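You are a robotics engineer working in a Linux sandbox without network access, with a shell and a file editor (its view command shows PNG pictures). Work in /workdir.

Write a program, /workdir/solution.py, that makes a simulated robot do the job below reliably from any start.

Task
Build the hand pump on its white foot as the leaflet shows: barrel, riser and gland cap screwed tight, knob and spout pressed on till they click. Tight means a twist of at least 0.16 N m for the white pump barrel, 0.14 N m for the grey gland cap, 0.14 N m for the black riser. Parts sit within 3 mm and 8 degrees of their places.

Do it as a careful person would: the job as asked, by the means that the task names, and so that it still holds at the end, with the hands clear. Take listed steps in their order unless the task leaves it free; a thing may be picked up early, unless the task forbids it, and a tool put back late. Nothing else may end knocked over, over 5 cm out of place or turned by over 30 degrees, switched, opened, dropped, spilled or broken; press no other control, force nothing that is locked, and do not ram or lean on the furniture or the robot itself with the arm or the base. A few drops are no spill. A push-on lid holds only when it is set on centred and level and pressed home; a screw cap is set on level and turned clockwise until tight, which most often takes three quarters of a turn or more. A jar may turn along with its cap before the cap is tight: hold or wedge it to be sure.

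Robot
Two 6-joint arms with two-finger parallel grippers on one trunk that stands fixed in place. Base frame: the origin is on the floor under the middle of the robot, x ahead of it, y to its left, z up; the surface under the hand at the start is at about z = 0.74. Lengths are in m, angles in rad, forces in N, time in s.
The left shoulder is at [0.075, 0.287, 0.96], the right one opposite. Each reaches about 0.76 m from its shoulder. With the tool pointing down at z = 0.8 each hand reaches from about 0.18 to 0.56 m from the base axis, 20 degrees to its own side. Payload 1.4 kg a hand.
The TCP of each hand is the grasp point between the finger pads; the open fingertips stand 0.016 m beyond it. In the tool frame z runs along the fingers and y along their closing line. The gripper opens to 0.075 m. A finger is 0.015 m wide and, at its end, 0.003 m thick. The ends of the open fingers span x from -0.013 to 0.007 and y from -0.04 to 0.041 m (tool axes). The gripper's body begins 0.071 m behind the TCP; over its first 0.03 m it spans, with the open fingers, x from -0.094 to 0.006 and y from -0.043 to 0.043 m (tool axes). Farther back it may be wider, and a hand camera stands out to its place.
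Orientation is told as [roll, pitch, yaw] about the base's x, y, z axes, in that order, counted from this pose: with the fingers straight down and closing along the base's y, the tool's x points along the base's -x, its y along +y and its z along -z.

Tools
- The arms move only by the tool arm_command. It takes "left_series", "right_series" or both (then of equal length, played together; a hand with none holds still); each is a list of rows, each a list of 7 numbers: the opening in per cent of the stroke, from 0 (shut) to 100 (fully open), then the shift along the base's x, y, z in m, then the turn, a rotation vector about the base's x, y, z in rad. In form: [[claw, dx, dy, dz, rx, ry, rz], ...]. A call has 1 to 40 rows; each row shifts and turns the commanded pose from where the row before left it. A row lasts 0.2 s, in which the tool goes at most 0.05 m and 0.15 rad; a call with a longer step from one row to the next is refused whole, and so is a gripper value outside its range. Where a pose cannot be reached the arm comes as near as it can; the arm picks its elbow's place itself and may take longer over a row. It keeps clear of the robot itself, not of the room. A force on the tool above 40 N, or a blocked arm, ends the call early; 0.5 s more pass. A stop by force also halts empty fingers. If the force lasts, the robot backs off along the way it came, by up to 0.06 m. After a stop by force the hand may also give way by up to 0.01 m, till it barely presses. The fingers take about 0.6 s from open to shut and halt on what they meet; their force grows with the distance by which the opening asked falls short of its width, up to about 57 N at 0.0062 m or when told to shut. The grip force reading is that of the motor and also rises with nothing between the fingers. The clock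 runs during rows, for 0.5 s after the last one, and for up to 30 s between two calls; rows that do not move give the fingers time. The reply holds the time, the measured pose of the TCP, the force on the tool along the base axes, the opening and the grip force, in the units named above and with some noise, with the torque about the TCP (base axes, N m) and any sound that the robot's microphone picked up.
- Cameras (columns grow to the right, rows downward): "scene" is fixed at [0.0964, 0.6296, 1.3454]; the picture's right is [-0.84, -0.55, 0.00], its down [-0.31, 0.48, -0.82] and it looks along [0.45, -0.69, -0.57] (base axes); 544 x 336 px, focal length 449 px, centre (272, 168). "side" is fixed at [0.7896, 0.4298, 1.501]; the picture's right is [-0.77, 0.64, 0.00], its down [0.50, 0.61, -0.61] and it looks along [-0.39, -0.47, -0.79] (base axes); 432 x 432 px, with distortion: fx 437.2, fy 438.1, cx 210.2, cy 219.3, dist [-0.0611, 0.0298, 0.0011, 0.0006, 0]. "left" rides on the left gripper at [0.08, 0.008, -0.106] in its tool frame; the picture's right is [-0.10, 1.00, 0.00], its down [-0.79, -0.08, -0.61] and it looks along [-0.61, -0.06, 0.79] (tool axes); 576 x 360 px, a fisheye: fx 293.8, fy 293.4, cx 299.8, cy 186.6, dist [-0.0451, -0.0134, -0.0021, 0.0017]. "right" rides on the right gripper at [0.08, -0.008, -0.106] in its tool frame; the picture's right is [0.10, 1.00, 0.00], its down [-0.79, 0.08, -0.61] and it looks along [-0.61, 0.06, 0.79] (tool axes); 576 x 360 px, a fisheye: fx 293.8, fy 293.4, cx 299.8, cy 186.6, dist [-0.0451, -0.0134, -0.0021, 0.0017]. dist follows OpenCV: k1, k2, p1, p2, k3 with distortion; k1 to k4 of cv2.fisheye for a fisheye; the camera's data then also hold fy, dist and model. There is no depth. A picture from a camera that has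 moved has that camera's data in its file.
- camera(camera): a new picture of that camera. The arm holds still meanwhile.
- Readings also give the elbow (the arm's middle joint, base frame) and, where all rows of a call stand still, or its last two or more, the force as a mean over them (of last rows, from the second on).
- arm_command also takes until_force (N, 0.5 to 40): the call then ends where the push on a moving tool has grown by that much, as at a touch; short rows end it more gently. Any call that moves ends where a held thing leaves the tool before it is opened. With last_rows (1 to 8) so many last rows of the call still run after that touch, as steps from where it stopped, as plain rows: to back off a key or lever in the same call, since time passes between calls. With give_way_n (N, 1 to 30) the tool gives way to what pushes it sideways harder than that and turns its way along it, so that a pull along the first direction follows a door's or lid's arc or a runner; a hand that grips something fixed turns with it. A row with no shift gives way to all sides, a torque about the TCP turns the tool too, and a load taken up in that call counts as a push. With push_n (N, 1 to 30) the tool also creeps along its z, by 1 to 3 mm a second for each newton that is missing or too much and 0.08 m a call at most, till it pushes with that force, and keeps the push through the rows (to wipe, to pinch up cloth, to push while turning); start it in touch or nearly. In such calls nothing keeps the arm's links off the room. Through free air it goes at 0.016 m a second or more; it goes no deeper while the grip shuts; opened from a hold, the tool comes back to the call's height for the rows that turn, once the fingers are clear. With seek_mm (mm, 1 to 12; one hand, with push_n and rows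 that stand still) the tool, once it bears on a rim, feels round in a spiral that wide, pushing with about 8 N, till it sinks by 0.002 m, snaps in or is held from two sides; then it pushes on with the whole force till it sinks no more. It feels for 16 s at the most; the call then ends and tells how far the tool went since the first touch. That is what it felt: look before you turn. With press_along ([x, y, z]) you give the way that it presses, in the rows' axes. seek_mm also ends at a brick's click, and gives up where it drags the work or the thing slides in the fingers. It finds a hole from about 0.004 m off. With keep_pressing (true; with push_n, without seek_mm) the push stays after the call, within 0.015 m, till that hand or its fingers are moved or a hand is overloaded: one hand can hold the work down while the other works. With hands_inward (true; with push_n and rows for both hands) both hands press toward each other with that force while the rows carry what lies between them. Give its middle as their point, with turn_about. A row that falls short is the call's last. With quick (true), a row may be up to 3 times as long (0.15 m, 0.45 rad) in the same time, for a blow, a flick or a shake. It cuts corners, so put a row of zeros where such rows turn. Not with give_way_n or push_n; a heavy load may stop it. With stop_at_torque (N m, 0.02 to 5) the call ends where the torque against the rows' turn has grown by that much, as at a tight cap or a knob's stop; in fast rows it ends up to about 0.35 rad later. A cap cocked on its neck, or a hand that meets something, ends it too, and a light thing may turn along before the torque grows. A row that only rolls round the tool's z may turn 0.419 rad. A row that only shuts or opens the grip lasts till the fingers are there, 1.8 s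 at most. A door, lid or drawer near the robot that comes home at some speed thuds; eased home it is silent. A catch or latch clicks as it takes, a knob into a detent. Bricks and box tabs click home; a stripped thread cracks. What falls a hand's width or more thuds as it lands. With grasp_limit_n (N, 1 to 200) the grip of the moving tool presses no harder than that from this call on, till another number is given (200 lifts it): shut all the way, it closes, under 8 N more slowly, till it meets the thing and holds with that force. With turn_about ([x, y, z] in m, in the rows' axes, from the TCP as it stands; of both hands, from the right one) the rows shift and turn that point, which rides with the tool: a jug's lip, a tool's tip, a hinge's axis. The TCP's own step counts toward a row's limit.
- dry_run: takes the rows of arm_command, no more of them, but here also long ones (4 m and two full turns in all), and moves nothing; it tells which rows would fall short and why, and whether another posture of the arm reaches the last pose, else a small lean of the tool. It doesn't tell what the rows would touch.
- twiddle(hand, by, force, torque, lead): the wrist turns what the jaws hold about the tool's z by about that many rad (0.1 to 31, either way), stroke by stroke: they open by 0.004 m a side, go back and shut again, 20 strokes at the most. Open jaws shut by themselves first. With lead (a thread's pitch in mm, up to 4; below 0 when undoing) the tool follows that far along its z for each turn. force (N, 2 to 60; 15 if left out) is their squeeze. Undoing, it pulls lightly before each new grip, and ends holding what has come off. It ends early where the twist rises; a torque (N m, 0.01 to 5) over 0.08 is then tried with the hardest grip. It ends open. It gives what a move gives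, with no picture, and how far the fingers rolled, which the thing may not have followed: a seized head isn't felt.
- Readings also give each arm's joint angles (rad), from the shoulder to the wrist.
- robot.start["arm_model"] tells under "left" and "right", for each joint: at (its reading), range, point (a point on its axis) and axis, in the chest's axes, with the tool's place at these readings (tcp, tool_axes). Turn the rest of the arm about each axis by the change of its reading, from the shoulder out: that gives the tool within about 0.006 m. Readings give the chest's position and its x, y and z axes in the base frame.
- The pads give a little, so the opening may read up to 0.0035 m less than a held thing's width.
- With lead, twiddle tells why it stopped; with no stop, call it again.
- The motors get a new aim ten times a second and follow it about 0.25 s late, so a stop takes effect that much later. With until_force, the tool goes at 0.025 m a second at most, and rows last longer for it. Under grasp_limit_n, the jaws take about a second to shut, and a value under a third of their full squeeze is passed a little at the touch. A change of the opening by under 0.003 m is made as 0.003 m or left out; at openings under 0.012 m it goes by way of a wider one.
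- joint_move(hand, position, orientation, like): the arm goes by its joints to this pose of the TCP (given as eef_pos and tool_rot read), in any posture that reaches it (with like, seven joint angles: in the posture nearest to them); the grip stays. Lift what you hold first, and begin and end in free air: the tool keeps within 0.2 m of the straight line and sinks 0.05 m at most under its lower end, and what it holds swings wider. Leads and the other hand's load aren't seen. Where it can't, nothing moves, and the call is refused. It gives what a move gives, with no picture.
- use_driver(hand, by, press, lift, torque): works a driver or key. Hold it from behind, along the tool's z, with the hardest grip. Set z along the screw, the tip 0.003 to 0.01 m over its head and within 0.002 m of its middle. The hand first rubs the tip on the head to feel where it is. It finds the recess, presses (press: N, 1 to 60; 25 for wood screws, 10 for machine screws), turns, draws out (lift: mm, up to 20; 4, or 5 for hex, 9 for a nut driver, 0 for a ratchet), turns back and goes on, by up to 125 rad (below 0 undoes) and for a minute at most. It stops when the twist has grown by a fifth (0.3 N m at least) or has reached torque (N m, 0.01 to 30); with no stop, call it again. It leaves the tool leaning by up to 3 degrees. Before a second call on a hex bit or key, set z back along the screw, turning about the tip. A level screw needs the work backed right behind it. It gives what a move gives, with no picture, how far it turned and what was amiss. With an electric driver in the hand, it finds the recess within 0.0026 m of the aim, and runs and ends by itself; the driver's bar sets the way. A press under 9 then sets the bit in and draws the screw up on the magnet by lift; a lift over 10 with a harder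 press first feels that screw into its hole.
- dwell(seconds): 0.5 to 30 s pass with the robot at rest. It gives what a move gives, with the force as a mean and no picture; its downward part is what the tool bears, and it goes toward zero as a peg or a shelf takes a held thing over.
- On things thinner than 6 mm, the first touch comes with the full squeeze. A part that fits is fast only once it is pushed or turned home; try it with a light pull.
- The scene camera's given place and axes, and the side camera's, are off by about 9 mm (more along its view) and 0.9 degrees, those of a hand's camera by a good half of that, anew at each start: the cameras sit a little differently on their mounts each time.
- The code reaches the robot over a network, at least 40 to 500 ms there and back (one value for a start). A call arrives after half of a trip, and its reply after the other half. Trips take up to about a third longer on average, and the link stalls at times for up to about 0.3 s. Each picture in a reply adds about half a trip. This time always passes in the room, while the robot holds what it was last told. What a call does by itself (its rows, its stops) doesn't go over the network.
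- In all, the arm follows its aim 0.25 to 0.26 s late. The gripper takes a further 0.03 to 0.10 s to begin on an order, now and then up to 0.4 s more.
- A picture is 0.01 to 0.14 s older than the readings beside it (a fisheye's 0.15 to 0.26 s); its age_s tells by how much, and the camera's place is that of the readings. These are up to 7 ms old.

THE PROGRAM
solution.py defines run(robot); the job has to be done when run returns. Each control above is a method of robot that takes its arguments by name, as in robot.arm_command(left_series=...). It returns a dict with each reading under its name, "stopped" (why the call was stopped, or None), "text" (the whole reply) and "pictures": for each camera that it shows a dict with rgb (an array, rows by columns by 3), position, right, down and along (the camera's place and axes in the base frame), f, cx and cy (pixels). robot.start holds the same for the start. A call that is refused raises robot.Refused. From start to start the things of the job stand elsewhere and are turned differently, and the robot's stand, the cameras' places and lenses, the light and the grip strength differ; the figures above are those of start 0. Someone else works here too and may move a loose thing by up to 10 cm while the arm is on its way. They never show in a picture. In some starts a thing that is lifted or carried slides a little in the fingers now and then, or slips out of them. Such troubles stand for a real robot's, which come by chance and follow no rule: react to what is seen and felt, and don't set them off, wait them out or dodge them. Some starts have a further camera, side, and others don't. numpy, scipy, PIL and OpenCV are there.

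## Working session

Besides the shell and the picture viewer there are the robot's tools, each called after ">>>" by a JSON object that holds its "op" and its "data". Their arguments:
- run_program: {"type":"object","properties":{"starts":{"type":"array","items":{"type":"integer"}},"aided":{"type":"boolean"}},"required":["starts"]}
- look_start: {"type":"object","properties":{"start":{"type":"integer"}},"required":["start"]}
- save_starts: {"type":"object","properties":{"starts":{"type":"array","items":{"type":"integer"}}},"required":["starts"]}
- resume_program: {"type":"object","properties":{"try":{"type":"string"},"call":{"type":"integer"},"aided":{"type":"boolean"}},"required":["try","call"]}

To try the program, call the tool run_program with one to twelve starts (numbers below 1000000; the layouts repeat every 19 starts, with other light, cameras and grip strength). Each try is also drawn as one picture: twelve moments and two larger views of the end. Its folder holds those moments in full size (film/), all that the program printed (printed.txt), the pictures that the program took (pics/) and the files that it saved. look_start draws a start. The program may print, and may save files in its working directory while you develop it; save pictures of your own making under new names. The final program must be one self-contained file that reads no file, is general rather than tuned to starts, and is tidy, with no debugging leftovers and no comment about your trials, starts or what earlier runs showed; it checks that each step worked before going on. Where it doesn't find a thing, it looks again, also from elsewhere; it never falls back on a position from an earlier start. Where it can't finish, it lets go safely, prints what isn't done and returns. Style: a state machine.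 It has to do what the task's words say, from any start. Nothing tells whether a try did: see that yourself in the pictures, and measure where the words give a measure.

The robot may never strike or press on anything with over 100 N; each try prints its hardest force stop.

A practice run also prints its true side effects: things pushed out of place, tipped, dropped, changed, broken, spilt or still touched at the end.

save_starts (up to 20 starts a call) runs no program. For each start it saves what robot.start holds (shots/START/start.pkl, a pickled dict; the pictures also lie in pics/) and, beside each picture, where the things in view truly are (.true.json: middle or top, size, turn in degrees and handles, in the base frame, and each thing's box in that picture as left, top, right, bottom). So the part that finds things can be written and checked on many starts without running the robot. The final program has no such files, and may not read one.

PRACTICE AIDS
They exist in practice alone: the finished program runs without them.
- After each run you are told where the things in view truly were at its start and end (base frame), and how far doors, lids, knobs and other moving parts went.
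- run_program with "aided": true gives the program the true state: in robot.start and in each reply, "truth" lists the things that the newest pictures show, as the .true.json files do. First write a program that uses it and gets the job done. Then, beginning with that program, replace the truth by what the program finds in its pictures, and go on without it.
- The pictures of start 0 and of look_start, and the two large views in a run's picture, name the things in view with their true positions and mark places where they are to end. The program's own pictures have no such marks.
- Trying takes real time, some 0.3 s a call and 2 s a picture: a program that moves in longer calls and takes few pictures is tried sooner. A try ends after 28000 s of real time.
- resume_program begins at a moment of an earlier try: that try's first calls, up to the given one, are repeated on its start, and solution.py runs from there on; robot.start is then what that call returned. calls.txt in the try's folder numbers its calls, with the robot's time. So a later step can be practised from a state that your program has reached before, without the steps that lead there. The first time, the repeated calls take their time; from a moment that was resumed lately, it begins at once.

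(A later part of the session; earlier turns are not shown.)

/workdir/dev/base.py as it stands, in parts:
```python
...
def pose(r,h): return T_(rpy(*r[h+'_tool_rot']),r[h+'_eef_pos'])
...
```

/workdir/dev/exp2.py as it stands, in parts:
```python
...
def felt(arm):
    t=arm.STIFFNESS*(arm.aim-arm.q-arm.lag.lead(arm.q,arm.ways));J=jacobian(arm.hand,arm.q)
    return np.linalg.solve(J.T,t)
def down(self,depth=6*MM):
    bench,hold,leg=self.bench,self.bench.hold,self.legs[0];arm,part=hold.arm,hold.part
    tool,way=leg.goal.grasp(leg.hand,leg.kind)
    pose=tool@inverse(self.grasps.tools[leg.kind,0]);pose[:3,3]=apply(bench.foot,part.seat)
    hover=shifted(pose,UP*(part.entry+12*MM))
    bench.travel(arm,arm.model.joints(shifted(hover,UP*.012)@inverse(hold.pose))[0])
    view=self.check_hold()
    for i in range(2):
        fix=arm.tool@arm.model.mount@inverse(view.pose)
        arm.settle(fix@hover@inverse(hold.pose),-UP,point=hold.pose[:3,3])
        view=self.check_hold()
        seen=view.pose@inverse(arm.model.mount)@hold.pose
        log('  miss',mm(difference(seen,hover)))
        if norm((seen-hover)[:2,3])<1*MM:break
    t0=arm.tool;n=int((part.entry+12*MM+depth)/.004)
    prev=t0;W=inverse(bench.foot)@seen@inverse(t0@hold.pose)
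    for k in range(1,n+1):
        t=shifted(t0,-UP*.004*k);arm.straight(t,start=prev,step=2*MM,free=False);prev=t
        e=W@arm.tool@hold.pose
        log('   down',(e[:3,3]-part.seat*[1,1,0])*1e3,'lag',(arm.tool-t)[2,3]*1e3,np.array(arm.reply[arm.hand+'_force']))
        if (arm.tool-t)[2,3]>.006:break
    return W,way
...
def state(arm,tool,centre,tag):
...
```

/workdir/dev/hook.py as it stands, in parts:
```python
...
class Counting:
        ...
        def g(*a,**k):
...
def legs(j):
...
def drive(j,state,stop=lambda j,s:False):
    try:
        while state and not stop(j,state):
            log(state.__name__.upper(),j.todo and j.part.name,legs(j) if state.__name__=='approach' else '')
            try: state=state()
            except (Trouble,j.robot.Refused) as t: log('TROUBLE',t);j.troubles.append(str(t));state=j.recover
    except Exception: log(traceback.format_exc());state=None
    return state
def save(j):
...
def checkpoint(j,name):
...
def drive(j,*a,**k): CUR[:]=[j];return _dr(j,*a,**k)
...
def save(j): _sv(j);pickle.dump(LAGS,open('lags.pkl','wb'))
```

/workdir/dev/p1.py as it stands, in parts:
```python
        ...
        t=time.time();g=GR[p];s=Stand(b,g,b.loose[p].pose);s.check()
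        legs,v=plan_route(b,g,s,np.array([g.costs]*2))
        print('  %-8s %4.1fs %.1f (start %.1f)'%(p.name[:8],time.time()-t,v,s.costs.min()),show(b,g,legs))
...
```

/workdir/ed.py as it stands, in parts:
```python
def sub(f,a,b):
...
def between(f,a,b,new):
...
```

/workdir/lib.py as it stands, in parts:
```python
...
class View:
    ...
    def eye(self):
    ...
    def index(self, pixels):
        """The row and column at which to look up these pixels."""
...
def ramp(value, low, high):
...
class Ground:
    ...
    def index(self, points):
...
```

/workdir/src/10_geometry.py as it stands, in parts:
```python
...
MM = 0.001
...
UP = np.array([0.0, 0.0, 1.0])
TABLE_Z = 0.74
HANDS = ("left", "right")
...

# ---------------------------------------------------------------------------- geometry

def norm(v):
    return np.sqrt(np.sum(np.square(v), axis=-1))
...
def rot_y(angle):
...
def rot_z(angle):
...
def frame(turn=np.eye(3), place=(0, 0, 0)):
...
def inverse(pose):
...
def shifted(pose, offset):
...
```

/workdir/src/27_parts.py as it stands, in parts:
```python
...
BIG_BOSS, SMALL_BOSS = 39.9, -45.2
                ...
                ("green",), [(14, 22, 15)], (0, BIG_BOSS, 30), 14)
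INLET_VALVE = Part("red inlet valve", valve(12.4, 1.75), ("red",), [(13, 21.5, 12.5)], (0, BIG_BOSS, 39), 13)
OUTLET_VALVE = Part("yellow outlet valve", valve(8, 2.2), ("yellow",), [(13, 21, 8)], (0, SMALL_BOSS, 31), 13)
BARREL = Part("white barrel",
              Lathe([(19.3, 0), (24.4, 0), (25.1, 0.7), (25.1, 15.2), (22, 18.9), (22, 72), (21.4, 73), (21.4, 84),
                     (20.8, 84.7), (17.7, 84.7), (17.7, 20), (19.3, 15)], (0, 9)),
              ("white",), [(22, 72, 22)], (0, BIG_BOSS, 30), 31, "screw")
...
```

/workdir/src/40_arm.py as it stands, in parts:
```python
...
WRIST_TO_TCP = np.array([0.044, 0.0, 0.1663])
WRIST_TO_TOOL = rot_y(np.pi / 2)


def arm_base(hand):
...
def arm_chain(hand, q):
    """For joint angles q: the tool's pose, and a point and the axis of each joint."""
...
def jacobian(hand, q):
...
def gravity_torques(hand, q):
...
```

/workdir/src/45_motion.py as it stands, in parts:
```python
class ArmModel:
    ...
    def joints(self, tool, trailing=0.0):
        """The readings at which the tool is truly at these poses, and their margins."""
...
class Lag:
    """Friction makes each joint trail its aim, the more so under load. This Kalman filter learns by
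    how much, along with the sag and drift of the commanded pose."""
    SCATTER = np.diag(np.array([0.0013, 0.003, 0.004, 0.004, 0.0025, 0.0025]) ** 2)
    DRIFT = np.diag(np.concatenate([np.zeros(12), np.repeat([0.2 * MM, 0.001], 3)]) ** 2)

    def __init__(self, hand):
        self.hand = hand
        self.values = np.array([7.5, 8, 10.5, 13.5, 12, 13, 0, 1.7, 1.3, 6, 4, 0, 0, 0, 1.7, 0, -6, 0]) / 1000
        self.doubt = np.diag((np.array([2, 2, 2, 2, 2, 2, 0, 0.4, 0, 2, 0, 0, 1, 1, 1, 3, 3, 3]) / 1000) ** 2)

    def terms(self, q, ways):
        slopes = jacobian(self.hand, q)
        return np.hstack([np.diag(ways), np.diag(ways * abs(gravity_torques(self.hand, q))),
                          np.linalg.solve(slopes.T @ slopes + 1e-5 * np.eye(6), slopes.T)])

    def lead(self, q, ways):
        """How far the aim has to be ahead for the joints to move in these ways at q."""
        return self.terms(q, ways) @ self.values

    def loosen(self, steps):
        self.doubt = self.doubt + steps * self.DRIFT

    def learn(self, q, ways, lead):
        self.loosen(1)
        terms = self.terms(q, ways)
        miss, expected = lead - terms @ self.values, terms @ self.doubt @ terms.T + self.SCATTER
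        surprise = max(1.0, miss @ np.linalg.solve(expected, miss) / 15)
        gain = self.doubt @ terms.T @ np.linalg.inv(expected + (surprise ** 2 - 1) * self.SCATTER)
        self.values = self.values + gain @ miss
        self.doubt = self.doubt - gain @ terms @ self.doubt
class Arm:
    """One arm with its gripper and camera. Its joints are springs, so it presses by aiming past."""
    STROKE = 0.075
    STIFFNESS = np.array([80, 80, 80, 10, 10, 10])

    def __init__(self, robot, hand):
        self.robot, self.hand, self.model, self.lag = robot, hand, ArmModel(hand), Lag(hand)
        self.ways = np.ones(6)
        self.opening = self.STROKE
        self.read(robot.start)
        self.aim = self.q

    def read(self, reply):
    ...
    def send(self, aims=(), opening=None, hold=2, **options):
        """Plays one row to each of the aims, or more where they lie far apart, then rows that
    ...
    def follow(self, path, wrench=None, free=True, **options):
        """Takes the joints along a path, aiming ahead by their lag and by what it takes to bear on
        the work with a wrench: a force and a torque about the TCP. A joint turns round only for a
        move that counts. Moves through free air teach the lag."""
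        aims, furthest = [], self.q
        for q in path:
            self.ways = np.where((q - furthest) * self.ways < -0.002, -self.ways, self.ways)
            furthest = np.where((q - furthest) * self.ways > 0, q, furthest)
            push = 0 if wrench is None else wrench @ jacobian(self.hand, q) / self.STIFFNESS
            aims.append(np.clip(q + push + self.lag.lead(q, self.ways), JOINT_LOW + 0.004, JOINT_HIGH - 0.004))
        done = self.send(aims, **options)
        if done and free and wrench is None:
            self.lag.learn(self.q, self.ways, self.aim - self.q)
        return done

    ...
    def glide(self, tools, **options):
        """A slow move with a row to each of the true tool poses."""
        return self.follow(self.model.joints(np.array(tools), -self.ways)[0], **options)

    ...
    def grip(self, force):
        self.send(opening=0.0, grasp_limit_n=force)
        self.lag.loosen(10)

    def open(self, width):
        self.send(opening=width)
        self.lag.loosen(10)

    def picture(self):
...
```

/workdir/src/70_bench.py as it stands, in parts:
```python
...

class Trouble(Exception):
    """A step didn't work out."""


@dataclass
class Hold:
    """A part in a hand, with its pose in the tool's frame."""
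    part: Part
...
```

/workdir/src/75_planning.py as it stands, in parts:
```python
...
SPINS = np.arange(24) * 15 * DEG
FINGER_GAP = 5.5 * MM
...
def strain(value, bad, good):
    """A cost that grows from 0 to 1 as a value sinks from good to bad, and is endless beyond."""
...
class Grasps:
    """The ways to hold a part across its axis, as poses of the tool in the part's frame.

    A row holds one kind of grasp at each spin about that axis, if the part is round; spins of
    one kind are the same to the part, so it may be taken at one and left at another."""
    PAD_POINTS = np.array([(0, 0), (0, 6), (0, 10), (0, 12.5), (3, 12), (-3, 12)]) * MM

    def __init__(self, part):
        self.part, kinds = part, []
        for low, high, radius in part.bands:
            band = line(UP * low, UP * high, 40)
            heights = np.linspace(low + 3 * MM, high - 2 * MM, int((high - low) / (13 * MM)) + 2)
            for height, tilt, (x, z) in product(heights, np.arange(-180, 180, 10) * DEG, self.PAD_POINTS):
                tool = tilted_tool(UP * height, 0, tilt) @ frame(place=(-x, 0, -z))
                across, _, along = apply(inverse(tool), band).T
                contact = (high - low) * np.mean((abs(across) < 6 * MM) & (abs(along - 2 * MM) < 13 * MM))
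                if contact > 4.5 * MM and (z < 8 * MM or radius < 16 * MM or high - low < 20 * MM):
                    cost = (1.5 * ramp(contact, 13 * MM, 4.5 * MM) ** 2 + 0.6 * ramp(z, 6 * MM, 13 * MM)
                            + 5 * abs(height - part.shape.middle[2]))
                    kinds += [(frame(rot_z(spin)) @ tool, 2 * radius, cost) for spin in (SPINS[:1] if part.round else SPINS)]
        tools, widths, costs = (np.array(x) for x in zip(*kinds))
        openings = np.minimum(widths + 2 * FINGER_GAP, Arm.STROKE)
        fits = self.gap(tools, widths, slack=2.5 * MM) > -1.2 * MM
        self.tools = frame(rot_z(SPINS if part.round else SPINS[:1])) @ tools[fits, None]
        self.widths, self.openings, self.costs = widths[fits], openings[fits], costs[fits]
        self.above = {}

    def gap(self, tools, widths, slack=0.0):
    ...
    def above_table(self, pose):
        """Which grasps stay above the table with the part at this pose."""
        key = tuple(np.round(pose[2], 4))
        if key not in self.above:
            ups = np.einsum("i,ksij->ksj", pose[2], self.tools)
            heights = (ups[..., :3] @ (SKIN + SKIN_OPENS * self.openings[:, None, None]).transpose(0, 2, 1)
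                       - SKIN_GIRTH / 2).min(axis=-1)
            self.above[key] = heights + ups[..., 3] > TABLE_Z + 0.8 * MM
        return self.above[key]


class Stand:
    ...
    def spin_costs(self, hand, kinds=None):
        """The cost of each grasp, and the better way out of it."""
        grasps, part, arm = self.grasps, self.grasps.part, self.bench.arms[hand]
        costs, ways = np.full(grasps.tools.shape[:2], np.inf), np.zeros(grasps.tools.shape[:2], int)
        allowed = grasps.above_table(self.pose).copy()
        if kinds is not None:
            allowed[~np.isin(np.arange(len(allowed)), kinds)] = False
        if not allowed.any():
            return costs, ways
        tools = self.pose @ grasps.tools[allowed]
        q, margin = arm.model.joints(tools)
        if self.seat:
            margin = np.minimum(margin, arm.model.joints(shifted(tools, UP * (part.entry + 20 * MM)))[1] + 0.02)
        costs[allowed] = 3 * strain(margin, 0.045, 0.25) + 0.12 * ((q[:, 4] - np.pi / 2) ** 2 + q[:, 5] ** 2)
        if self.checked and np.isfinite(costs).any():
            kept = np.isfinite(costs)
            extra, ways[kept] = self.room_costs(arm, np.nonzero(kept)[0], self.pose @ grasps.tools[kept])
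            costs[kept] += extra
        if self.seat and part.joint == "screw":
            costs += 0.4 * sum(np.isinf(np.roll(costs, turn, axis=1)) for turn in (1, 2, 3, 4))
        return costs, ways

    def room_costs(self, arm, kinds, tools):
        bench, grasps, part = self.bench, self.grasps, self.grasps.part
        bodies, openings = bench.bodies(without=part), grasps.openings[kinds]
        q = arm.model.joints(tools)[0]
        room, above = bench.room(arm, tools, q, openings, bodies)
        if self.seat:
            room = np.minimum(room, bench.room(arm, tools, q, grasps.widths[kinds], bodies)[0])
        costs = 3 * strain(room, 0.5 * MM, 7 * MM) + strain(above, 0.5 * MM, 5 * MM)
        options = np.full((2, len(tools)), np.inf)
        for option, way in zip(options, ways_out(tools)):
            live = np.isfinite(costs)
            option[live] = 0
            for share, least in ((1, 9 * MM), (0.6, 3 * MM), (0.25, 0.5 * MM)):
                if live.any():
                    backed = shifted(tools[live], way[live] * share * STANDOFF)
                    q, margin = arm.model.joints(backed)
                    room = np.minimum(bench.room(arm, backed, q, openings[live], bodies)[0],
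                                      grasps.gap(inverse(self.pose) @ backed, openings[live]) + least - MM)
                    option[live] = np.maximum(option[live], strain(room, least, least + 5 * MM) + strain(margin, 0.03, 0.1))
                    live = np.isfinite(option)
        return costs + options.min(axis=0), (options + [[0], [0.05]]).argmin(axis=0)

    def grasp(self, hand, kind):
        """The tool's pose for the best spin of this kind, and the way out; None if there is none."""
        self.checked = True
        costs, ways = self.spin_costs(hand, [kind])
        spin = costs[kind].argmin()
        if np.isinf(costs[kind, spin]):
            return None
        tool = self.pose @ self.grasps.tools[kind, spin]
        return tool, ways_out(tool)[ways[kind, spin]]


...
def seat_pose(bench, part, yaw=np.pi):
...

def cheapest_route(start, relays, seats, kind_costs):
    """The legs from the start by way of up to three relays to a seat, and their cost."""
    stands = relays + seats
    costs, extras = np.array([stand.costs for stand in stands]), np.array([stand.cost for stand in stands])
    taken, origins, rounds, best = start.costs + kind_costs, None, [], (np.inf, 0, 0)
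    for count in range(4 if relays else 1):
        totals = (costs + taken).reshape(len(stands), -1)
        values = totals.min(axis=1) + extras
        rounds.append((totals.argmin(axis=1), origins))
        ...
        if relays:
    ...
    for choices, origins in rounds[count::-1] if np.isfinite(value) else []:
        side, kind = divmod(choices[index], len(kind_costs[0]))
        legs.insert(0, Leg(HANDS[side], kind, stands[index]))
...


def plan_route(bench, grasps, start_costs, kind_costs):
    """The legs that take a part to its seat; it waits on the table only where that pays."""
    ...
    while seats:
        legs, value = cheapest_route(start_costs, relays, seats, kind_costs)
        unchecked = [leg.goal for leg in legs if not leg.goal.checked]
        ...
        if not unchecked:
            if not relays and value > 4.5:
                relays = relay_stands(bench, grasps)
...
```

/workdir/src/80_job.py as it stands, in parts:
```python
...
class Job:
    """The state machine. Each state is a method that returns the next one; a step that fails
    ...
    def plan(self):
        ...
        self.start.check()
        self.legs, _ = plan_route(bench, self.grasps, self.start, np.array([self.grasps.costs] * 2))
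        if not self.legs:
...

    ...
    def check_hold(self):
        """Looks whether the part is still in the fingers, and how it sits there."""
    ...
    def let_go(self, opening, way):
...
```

```bash
cd /workdir && python - <<'E'
from ed import *
f='75_planning.py'
sub(f,'''    one kind are the same to the part, so it may be taken at one and left at another."""''','''    one kind are the same to the part, so it may be taken at one and left at another. The first
    row is kept for the grasp that a hand has at present."""''')
sub(f,'''        self.tools = frame(rot_z(SPINS if part.round else SPINS[:1])) @ tools[fits, None]
        self.widths, self.openings, self.costs = widths[fits], openings[fits], costs[fits]
        self.above = {}
''','''        rows = np.append(0, np.flatnonzero(fits))
        self.spins = frame(rot_z(SPINS if part.round else SPINS[:1]))
        self.tools, self.widths, self.openings = self.spins @ tools[rows, None], widths[rows], openings[rows]
        self.costs = np.append(np.inf, costs[fits])
        self.above = {}

    def adopt(self, hold):
        self.tools[0], self.widths[0] = self.spins @ inverse(hold.pose), hold.width + MM
        self.openings[0] = min(self.widths[0] + 2 * FINGER_GAP, Arm.STROKE)
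        self.above = {}
''')
sub(f,'''            self.above[key] = heights + ups[..., 3] > TABLE_Z + 0.8 * MM
''','''            self.above[key] = heights + ups[..., 3] > TABLE_Z + np.where(np.isinf(self.costs), -2 * MM, 0.8 * MM)[:, None]
''')
sub(f,'(part.entry + 20 * MM)))[1] + 0.02)','(part.entry + 20 * MM)))[1])')
sub(f,'3 * strain(margin, 0.045, 0.25)','5 * strain(margin, 0.06, 0.28)')
sub(f,'''        costs = 3 * strain(room, 0.5 * MM, 7 * MM) + strain(above, 0.5 * MM, 5 * MM)
''','''        lenient = np.where(kinds == 0, 2 * MM, 0)
        costs = 3 * strain(room + lenient, 0.5 * MM, 7 * MM) + ramp(above, 5 * MM, 0.5 * MM) ** 2
''')
sub(f,'''                    option[live] = np.maximum(option[live], strain(room, least, least + 5 * MM) + strain(margin, 0.03, 0.1))
''','''                    option[live] = np.maximum(option[live], strain(room + lenient[live], least, least + 5 * MM)
                                              + strain(margin, 0.05, 0.12))
''')
sub(f,'''def cheapest_route(start, relays, seats, kind_costs):
    """The legs from the start by way of up to three relays to a seat, and their cost."""''','''def cheapest_route(taken, relays, seats, kind_costs):
    """The legs by way of up to three relays to a seat, and their cost, given the cost for each hand
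    to take the part by each kind of grasp."""''')
sub(f,'''    taken, origins, rounds, best = start.costs + kind_costs, None, [], (np.inf, 0, 0)''','''    origins, rounds, best = None, [], (np.inf, 0, 0)''')
sub(f,'len(kind_costs[0])','len(kind_costs)')
sub(f,'def plan_route(bench, grasps, start_costs, kind_costs):','def plan_route(bench, grasps, taken):')
sub(f,'cheapest_route(start_costs, relays, seats, kind_costs)','cheapest_route(taken, relays, seats, grasps.costs)')
sub(f,'value > 4.5','value > 3.5')
sub(f,'''        """The tool's pose for the best spin of this kind, and the way out; None if there is none."""''','''        """The tool's pose for the best spin of this kind, and the way out; None if there is none."""''')
f='45_motion.py'
sub(f,'''        return self.follow(self.model.joints(np.array(tools), -self.ways)[0], **options)''','''        path, margins = self.model.joints(np.array(tools), -self.ways)
        if margins.min() < min(0.025, self.model.joints(self.tool)[1] - 0.01):
            raise Trouble("the arm doesn't reach there")
        return self.follow(path, **options)''')
between(f,'    SCATTER = np.diag(np.array([0.0013','    def lead(self','''    SCATTER = np.diag(np.array([0.0013, 0.003, 0.004, 0.004, 0.0025, 0.0025]) ** 2)
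    DRIFT = np.diag(np.concatenate([np.zeros(12), np.repeat([0.2 * MM, 0.001], 3), np.zeros(3)]) ** 2)

    def __init__(self, hand):
        self.hand = hand
        self.values = np.array([7.5, 8, 10.5, 13.5, 12, 13, 0, 1.7, 1.3, 6, 4, 0, 0, 0, 0, 0, 0, 0, 300, 0, 0]) / 1000
        self.doubt = np.diag((np.array([2, 2, 2, 2, 2, 2, 0, 0.4, 0, 2, 0, 0, 1, 1, 1, 3, 3, 3, 400, 30, 30]) / 1000) ** 2)

    def terms(self, q, ways):
        slopes, axes = jacobian(self.hand, q), arm_chain(self.hand, q)[0][:3, :3]
        weights = np.array([[*UP, 0, 0, 0], [0, 0, 0, *np.cross(axes[:, 0], UP)], [0, 0, 0, *np.cross(axes[:, 2], UP)]])
        return np.hstack([np.diag(ways), np.diag(ways * abs(gravity_torques(self.hand, q))),
                          np.linalg.solve(slopes.T @ slopes + 1e-4 * np.eye(6), slopes.T), (weights @ slopes / STIFFNESS).T])

    def load(self, weight):
        """Takes on a weight in N at the TCP, or puts it off."""
        self.values[18] += weight
        self.doubt[18, 18] += (0.4 * weight) ** 2

''')
sub(f,'''    STIFFNESS = np.array([80, 80, 80, 10, 10, 10])
''','')
sub(f,'self.STIFFNESS','STIFFNESS')
sub(f,'how much, along with the sag and drift of the commanded pose."""','how much, along with the drift of the commanded pose and the weight that makes the hand sag."""')
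sub(f,'''        self.send(opening=0.0, grasp_limit_n=force)
        self.lag.loosen(10)
''','''        self.send(opening=0.0, grasp_limit_n=force)
''')
sub(f,'''        self.send(opening=width)
        self.lag.loosen(10)
''','''        self.send(opening=width)
''')
sub('40_arm.py','WRIST_TO_TOOL = rot_y(np.pi / 2)\n','WRIST_TO_TOOL = rot_y(np.pi / 2)\nSTIFFNESS = np.array([80, 80, 80, 10, 10, 10])\n')
sub('70_bench.py','''class Trouble(Exception):
    """A step didn't work out."""


''','')
sub('10_geometry.py','''

# ---------------------------------------------------------------------------- geometry''','''

class Trouble(Exception):
    """A step didn't work out."""


# ---------------------------------------------------------------------------- geometry''')
sub('27_parts.py','(0, BIG_BOSS, 39)','(0, BIG_BOSS, 38.5)')
sub('27_parts.py','(0, SMALL_BOSS, 31)','(0, SMALL_BOSS, 30.6)')
f='80_job.py'
sub(f,'self.start, np.array([self.grasps.costs] * 2))','self.start.costs + self.grasps.costs)')
sub(f,'''        self.check_hold()
        return self.set_in if leg.goal.seat else self.set_down
''','''        self.check_hold()
        return self.carry

    def carry(self):
        """Plans anew for the grasp that the hand has in fact."""
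        hold = self.bench.hold
        self.grasps.adopt(hold)
        taken = np.full((2, len(self.grasps.costs)), np.inf)
        taken[HANDS.index(hold.arm.hand), 0] = 0
        self.legs, _ = plan_route(self.bench, self.grasps, taken)
        if not self.legs:
            raise Trouble("it can't be put anywhere as it is held")
        return self.set_in if self.legs[0].goal.seat else self.set_down
''')
sub('/workdir/dev/hook.py',"if state.__name__=='approach' else ''","if state.__name__ in('approach','set_in','set_down') else ''")
sub('/workdir/dev/exp2.py','arm.STIFFNESS','STIFFNESS')
sub('/workdir/dev/exp2.py','part.entry+12*MM))','part.entry+9*MM))')
sub('/workdir/dev/exp2.py','shifted(hover,UP*.012)','shifted(hover,UP*.011)')
sub('/workdir/dev/p1.py',"plan_route(b,g,s,np.array([g.costs]*2))","plan_route(b,g,s.costs+g.costs)")
E
python build.py; cat > solution.py <<'E'
import sys;sys.path.insert(0,'/workdir/dev')
from exp2 import *
def set_in(self):
    bench,part,arm=self.bench,self.part,self.bench.hold.arm
    W,way=down(self,0)
    self.let_go(self.grasps.openings[0],way)
    bench.built[part]=seat_pose(bench,part);self.todo.pop(0)
    return self.next_part
Job.set_in=set_in
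def run(robot):
    j=Job(Counting(robot))
    s=drive(j,j.survey,lambda j,s:s.__name__=='set_in' and j.part is BARREL)
    if s: checkpoint(j,'barrel')
    save(j)
E
```

```text
(no output)
```

>>> {"op": "run_program", "data": {"starts": [0]}}

```text
start 0: the program ran to its end; ended at 370 s after 150 calls; force stops 0; side effects: pump barrel is still touched; picture: runs/015_start0/film.png
truly, at the start (base frame, m): green strainer middle [0.4, 0.004, 0.751], turned -174.0 degrees; red inlet valve middle [0.641, -0.006, 0.751], turned 86.0 degrees; yellow outlet valve middle [0.353, -0.081, 0.751], turned 117.0 degrees; pump plunger middle [0.505, 0.302, 0.782], turned 104.0 degrees; white pump barrel middle [0.611, 0.179, 0.764], turned 178.0 degrees; black riser middle [0.603, 0.107, 0.757], turned 15.0 degrees; grey gland cap middle [0.37, 0.091, 0.749], turned 141.0 degrees; blue pump knob middle [0.383, 0.243, 0.753], turned 179.0 degrees; swivel spout middle [0.399, -0.29, 0.748], turned 17.0 degrees; black dust cap middle [0.405, -0.365, 0.75], turned -90.0 degrees; round charger middle [0.485, -0.37, 0.757], turned -90.0 degrees; red blade fuse middle [0.385, -0.447, 0.754], turned -90.0 degrees; battery voltmeter middle [0.56, -0.37, 0.754], turned -90.0 degrees; blue blade fuse middle [0.385, -0.495, 0.754], turned -90.0 degrees
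truly, at the end (base frame, m): green strainer middle [0.49, 0.07, 0.781], turned -165.0 degrees; red inlet valve middle [0.491, 0.07, 0.79], turned 82.0 degrees; yellow outlet valve middle [0.491, -0.015, 0.782], turned 113.0 degrees; pump plunger middle [0.505, 0.302, 0.782], turned 104.0 degrees; white pump barrel middle [0.602, 0.179, 0.804], turned -115.0 degrees; black riser middle [0.603, 0.107, 0.757], turned 15.0 degrees; grey gland cap middle [0.37, 0.091, 0.749], turned 141.0 degrees; blue pump knob middle [0.383, 0.243, 0.753], turned 179.0 degrees; swivel spout middle [0.399, -0.29, 0.748], turned 17.0 degrees; leaflet middle [0.791, 0.027, 0.873], turned -92.0 degrees; red blade fuse middle [0.385, -0.447, 0.754], turned -90.0 degrees; black dust cap middle [0.405, -0.365, 0.75], turned -90.0 degrees; blue blade fuse middle [0.385, -0.495, 0.754], turned -90.0 degrees; round charger middle [0.485, -0.37, 0.757], turned -90.0 degrees; orange blade fuse middle [0.385, -0.543, 0.754], turned -90.0 degrees; battery voltmeter middle [0.56, -0.37, 0.754], turned -90.0 degrees
```

```bash
cd /workdir; grep -v -e '   down' -e NEXT_ -e LOCATE runs/015_start0/log.txt
```

```text
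[0] SURVEY green strainer 
[59] foot [0.47 0.03] strainer 0.74 valve 0.82 valve 0.77 knob 0.81 barrel 0.78 plunger 0.69 cap 0.71 riser 0.61 spout 0.43
[59] PLAN green strainer 
[59] APPROACH green strainer  |l t10 z14 ->seat
[62] PICK green strainer 
[64]   straight [-2.6 -1.7 -0.7  0.2  0.2 -0.3]
[66]   straight [-2.4  1.9 -1.6  0.3  0.4 -0.2]
[67]   grip 28 28.5 28.6
[68]   straight [ 0.4  0.1 -3.4  0.   0.3 -0.1]
[69]   hold 0.671 [-0.9 -0.4  0.7  0.3 -0.4 -0. ] foot True
[69] CARRY green strainer 
[69] SET_IN green strainer  |l t7 z12 ->seat
[71]   hold 0.662 [ 0.2  0.  -0.3  0.5  1.7 -0.2] foot True
[75]   settle [-2.9  0.2 -2.9  0.4  0.6 -0.1]
[76]   hold 0.679 [ 0.5  0.1 -0.5  0.3  0.5 -0.1] foot True
[76]   miss [-3.3  0.7 -2.5  0.4  1.1 -0.2]
[78]   settle [ 0.8  0.1  2.  -0.  -0.2 -0.1]
[79]   hold 0.676 [-0.1 -0.1  0.1  0.3 -0.2 -0.1] foot True
[79]   miss [ 0.9 -0.1  1.8 -0.4 -0.1 -0. ]
[87]   straight [ 0.5  1.4 -1.8  0.1  0.1  0.1]
[87] PLAN red inlet valve 
[87] APPROACH red inlet valve  |r t50 z17 ->seat
[90] PICK red inlet valve 
[92]   straight [ 1.5  1.2  1.7  0.  -0.8  0.1]
[94]   straight [ 2.9  0.5  2.7  0.2 -0.7  0.3]
[95]   grip 28 23.8 27
[96]   straight [-0.5  2.8 -2.   0.1 -0.1  0.1]
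[97]   hold 0.784 [-0.1  0.4  0.5 -0.4  1.4  0.8] foot True
[97] CARRY red inlet valve 
[97] SET_IN red inlet valve  |r t42 z20 ->seat
[99]   hold 0.831 [-0.3 -0.   0.5 -0.2 -0.   0.2] foot True
[103]   settle [ 1.3  0.1  0.9  0.  -0.2  0.1]
[104]   hold 0.833 [-0.3  0.   0.4 -0.1 -0.2  0.1] foot True
[104]   miss [ 1.   0.7  1.   0.2 -0.5  0. ]
[106]   settle [ 0.6  0.4  0.8  0.1 -0.2  0.1]
[107]   hold 0.833 [-0.2  0.   0.3 -0.  -0.   0. ] foot True
[107]   miss [ 1.5  0.5  0.8  0.2 -0.4  0.1]
[115]   straight [ 1.   1.3  0.7  0.1 -0.  -0. ]
[115] PLAN yellow outlet valve 
[115] APPROACH yellow outlet valve  |r t40 z17 ->seat
[117] PICK yellow outlet valve 
[119]   straight [ 1.3  1.7  2.5 -0.  -0.1 -0.3]
[121]   straight [ 0.9  0.1  1.1  0.2 -0.   0.1]
[122]   grip 28 14.4 28
[123]   straight [ 1.8  0.7  1.2  0.2 -0.4  0. ]
[124]   hold 0.75 [-0.4  0.1  0.1  0.1 -0.4 -0. ] foot True
[124] CARRY yellow outlet valve 
[124] SET_IN yellow outlet valve  |r t36 z18 ->seat
[126]   hold 0.69 [-0.1 -0.   0.2  0.1 -0.1 -0.1] foot True
[128]   settle [ 0.3 -0.8  0.4  0.1 -0.1 -0.1]
[129]   hold 0.791 [ 0.2 -0.  -0.4  0.1 -0.8 -0.1] foot True
[129]   miss [ 0.8 -1.   0.8  0.4 -1.  -0.2]
[131]   settle [-0.1 -0.8  0.8 -0.  -0.1 -0.4]
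[132]   hold 0.776 [ 0.1  0.   0.1  0.   0.2 -0. ] foot True
[132]   miss [ 0.  -1.2  0.6 -0.2  0.2 -0.3]
[140]   straight [ 3.  -0.3 -0.1  0.  -0.   0.1]
[140] PLAN white barrel 
[140] APPROACH white barrel  |l t-40 z39 ->seat
[143] PICK white barrel 
[145]   straight [ 1.  -4.1  1.2 -0.1 -0.5 -0.2]
[147]   straight [ 0.7 -1.2  1.4 -0.3 -0.4 -0.3]
[148]   grip 28 42.5 26.8
[149]   straight [ 0.5  1.5 -2.9  0.1  0.4  0.2]
[150]   hold 0.582 [-0.3 -0.5  0.2  0.1 -1.   0.2] foot False
[150] CARRY white barrel 
[150] CHECKPOINT barrel 150
[150] cpu 42.1
```

```bash
cd /workdir && wc -l src/*.py dev/*.py && cat src/10_geometry.py src/27_parts.py
```

```text
   139 src/10_geometry.py
   192 src/20_shapes.py
   108 src/25_models.py
    66 src/27_parts.py
   187 src/30_vision.py
    68 src/40_arm.py
   242 src/45_motion.py
    85 src/50_foot.py
    99 src/55_colours.py
   117 src/60_finding.py
   252 src/70_bench.py
   232 src/75_planning.py
   162 src/80_job.py
    85 dev/base.py
     9 dev/cl.py
    27 dev/d1.py
    13 dev/d2.py
    11 dev/d3.py
    10 dev/d4.py
    40 dev/exp2.py
    35 dev/exp_pick.py
    11 dev/f1.py
    20 dev/f2.py
    80 dev/hook.py
    14 dev/l1.py
    15 dev/l2.py
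    16 dev/l3.py
    23 dev/p1.py
    10 dev/p2.py
    36 dev/p3.py
    12 dev/p4.py
    57 dev/prof.py
    16 dev/servo.py
    38 dev/stat0.py
    28 dev/util.py
    73 dev/vis0.py
  2628 total
"""Builds the hand pump on its foot.

The hand cameras measure everything by fitting the outlines of known shapes. The fixed foot
serves as the reference against which both arms are calibrated while they work. A state machine
takes each part through: find, plan, pick, (lay down and take anew), set in, fasten, check.
Units are m, rad, N and s. Poses are 4 x 4 matrices, often whole stacks of them.
"""
from copy import copy
from dataclasses import dataclass, field
from itertools import product

import cv2
import numpy as np
from scipy import ndimage
from scipy.spatial import ConvexHull
from scipy.spatial.transform import Rotation

MM = 0.001
DEG = np.pi / 180
UP = np.array([0.0, 0.0, 1.0])
TABLE_Z = 0.74
HANDS = ("left", "right")
SIDE = {"left": 1, "right": -1}
OTHER = {"left": "right", "right": "left"}
TOOL_DOWN = np.diag([-1.0, 1.0, -1.0])


class Trouble(Exception):
    """A step didn't work out."""


# ---------------------------------------------------------------------------- geometry

def norm(v):
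    return np.sqrt(np.sum(np.square(v), axis=-1))


def unit(v):
    return v / (norm(v)[..., None] + 1e-12)


def rot(vector):
    vector = np.array(vector, float)
    return Rotation.from_rotvec(vector.reshape(-1, 3)).as_matrix().reshape(vector.shape + (3,))


def rotvec(matrix):
    return Rotation.from_matrix(np.array(matrix).reshape(-1, 3, 3)).as_rotvec().reshape(matrix.shape[:-1])


def rot_about(axis, angle):
    i, j = (axis + 1) % 3, (axis + 2) % 3
    matrix = np.zeros(np.shape(angle) + (3, 3))
    matrix[..., axis, axis] = 1
    matrix[..., i, i] = matrix[..., j, j] = np.cos(angle)
    matrix[..., j, i] = np.sin(angle)
    matrix[..., i, j] = -matrix[..., j, i]
    return matrix


def rot_x(angle):
    return rot_about(0, angle)


def rot_y(angle):
    return rot_about(1, angle)


def rot_z(angle):
    return rot_about(2, angle)


def rot_between(a, b):
    """The shortest turn that takes direction a to direction b."""
    return rot(unit(np.cross(a, b)) * angle_between(a, b))


def angle_between(a, b):
    return np.arctan2(norm(np.cross(a, b)), np.sum(a * b, axis=-1))


def wrap(angle):
    return (angle + np.pi) % (2 * np.pi) - np.pi


def frame(turn=np.eye(3), place=(0, 0, 0)):
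    pose = np.zeros(np.broadcast_shapes(np.shape(turn)[:-2], np.shape(place)[:-1]) + (4, 4))
    pose[..., :3, :3], pose[..., :3, 3], pose[..., 3, 3] = turn, place, 1
    return pose


def inverse(pose):
    back = np.swapaxes(pose[..., :3, :3], -1, -2)
    return frame(back, -(back @ pose[..., :3, 3:])[..., 0])


def apply(pose, points):
    """Points moved by a pose; a stack of poses gives a stack of point sets."""
    if pose.ndim == 2:
        return points @ pose[:3, :3].T + pose[:3, 3]
    return points @ np.swapaxes(pose[..., :3, :3], -1, -2) + pose[..., None, :3, 3]


def shifted(pose, offset):
    return frame(pose[..., :3, :3], pose[..., :3, 3] + offset)


def twist(step):
    return frame(rot(step[..., 3:]), step[..., :3])


def nudged(pose, step):
    """The pose shifted by step[:3] and turned about its own origin by step[3:]."""
    return frame(rot(step[..., 3:]) @ pose[..., :3, :3], pose[..., :3, 3] + step[..., :3])


def difference(a, b):
    """The step that nudges pose b to pose a."""
    turn = rotvec(a[..., :3, :3] @ np.swapaxes(b[..., :3, :3], -1, -2))
    return np.concatenate([a[..., :3, 3] - b[..., :3, 3], turn], axis=-1)


def turned_about(pose, centre, turn):
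    return frame(turn, centre - turn @ centre) @ pose


def tilted_tool(place, heading, tilt):
    """A tool pose whose fingers lean from straight down toward the heading."""
    return frame(rot_z(heading) @ rot_y(-np.asarray(tilt)) @ TOOL_DOWN, place)


def circle(count, start=0.0, end=2 * np.pi):
    angles = start + (end - start) * (np.arange(count) + 0.5) / count
    return np.stack([np.cos(angles), np.sin(angles), 0 * angles], axis=1)


def line(a, b, count):
    share = (np.arange(count)[:, None] + 0.5) / count
    return np.asarray(a, float) * (1 - share) + np.asarray(b, float) * share
# ---------------------------------------------------------------------------- the parts

@dataclass(eq=False)
class Part:
    """A part of the pump. Its frame has the origin under its middle and z up, as it is built in.

    colours  the colour classes that it shows
    bands    where the fingers may take it: (lowest, highest, radius) in mm
    seat     where its origin ends, in mm in the foot's frame
    entry    how far above the seat it first meets what it goes on or in, in mm
    joint    "loose", "screw" or "click"
    """
    name: str
    shape: object
    colours: tuple
    bands: tuple
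    seat: tuple
    entry: float
    joint: str = "loose"
    rests: list = field(init=False)

    def __post_init__(self):
        self.bands, self.seat, self.entry = np.array(self.bands) * MM, np.array(self.seat) * MM, self.entry * MM
        self.skin, self.skin_normals = self.shape.skin(2.5 * MM)
        self.round = isinstance(self.shape, Lathe)
        self.rests = []
        for turn in self.shape.resting_turns():
            middle, lowest = turn @ self.shape.middle, (self.shape.skin(MM)[0] @ turn[2]).min()
            self.rests.append(frame(turn, (-middle[0], -middle[1], TABLE_Z - lowest)))


def valve(radius, bevel):
    return Lathe([(0, 0), (1.8, 0), (3.15, 1.35), (3.15, 13), (radius, 13), (radius, 22.9 - bevel),
                  (radius - bevel, 22.9), (0, 22.9)], (4,))


BIG_BOSS, SMALL_BOSS = 39.9, -45.2
STRAINER = Part("green strainer",
                Lathe([(3.85, 0), (11.4, 0), (12.7, 1.3), (12.7, 14), (14.9, 14), (14.9, 21.8), (3.85, 21.8)], (4, 5, 6)),
                ("green",), [(14, 22, 15)], (0, BIG_BOSS, 30), 14)
INLET_VALVE = Part("red inlet valve", valve(12.4, 1.75), ("red",), [(13, 21.5, 12.5)], (0, BIG_BOSS, 38.5), 13)
OUTLET_VALVE = Part("yellow outlet valve", valve(8, 2.2), ("yellow",), [(13, 21, 8)], (0, SMALL_BOSS, 30.6), 13)
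BARREL = Part("white barrel",
              Lathe([(19.3, 0), (24.4, 0), (25.1, 0.7), (25.1, 15.2), (22, 18.9), (22, 72), (21.4, 73), (21.4, 84),
                     (20.8, 84.7), (17.7, 84.7), (17.7, 20), (19.3, 15)], (0, 9)),
              ("white",), [(22, 72, 22)], (0, BIG_BOSS, 30), 31, "screw")
RISER = Part("black riser",
             Lathe([(13, 0), (15.9, 0), (16.9, 1), (16.9, 27.2), (13, 34.5), (13, 51.3), (12.2, 52.1), (7, 52.1),
                    (7, 30), (13, 26)], (7,)),
             ("black",), [(2, 27, 17), (35, 51, 13)], (0, SMALL_BOSS, 30), 24, "screw")
PLUNGER = Part("plunger",
               Lathe([(0, 0), (16.3, 0), (17, 0.7), (17, 13.2), (16.3, 13.9), (4.85, 13.9), (4.85, 83.7), (4.3, 84.2),
                      (0, 84.2)], (5,)),
               ("black", "metal"), [(18, 83, 5)], (0, BIG_BOSS, 62), 53)
CAP = Part("grey gland cap",
           Lathe([(22, 0), (27, 0), (27, 16.1), (25, 18.1), (5.8, 18.1), (5.8, 13), (22, 13)], (0, 4)),
           ("grey",), [(1, 16, 27)], (0, BIG_BOSS, 102), 32, "screw")
KNOB = Part("blue knob",
            Lathe([(5, 0), (9.7, 0), (9.7, 9), (17.3, 11.8), (17.85, 12.7), (17.85, 21), (14.6, 25.6), (0, 25.6),
                   (0, 14), (5, 14)], (0,)),
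            ("blue",), [(12.5, 21, 18)], (0, BIG_BOSS, 134), 13, "click")
SPOUT = Part("spout",
             Spout(Lathe([(0, 0), (5, 0), (5.7, 0.7), (5.7, 16), (9.3, 16), (9.3, 27), (5.8, 27), (5.8, 65.5),
                          (0, 65.5)], (4, 5)), 5.8, 23.5, 175, 4.3),
             ("metal",), [(28, 65, 6)], (0, SMALL_BOSS, 66), 16, "click")
PARTS = (STRAINER, INLET_VALVE, OUTLET_VALVE, BARREL, RISER, PLUNGER, CAP, KNOB, SPOUT)
```

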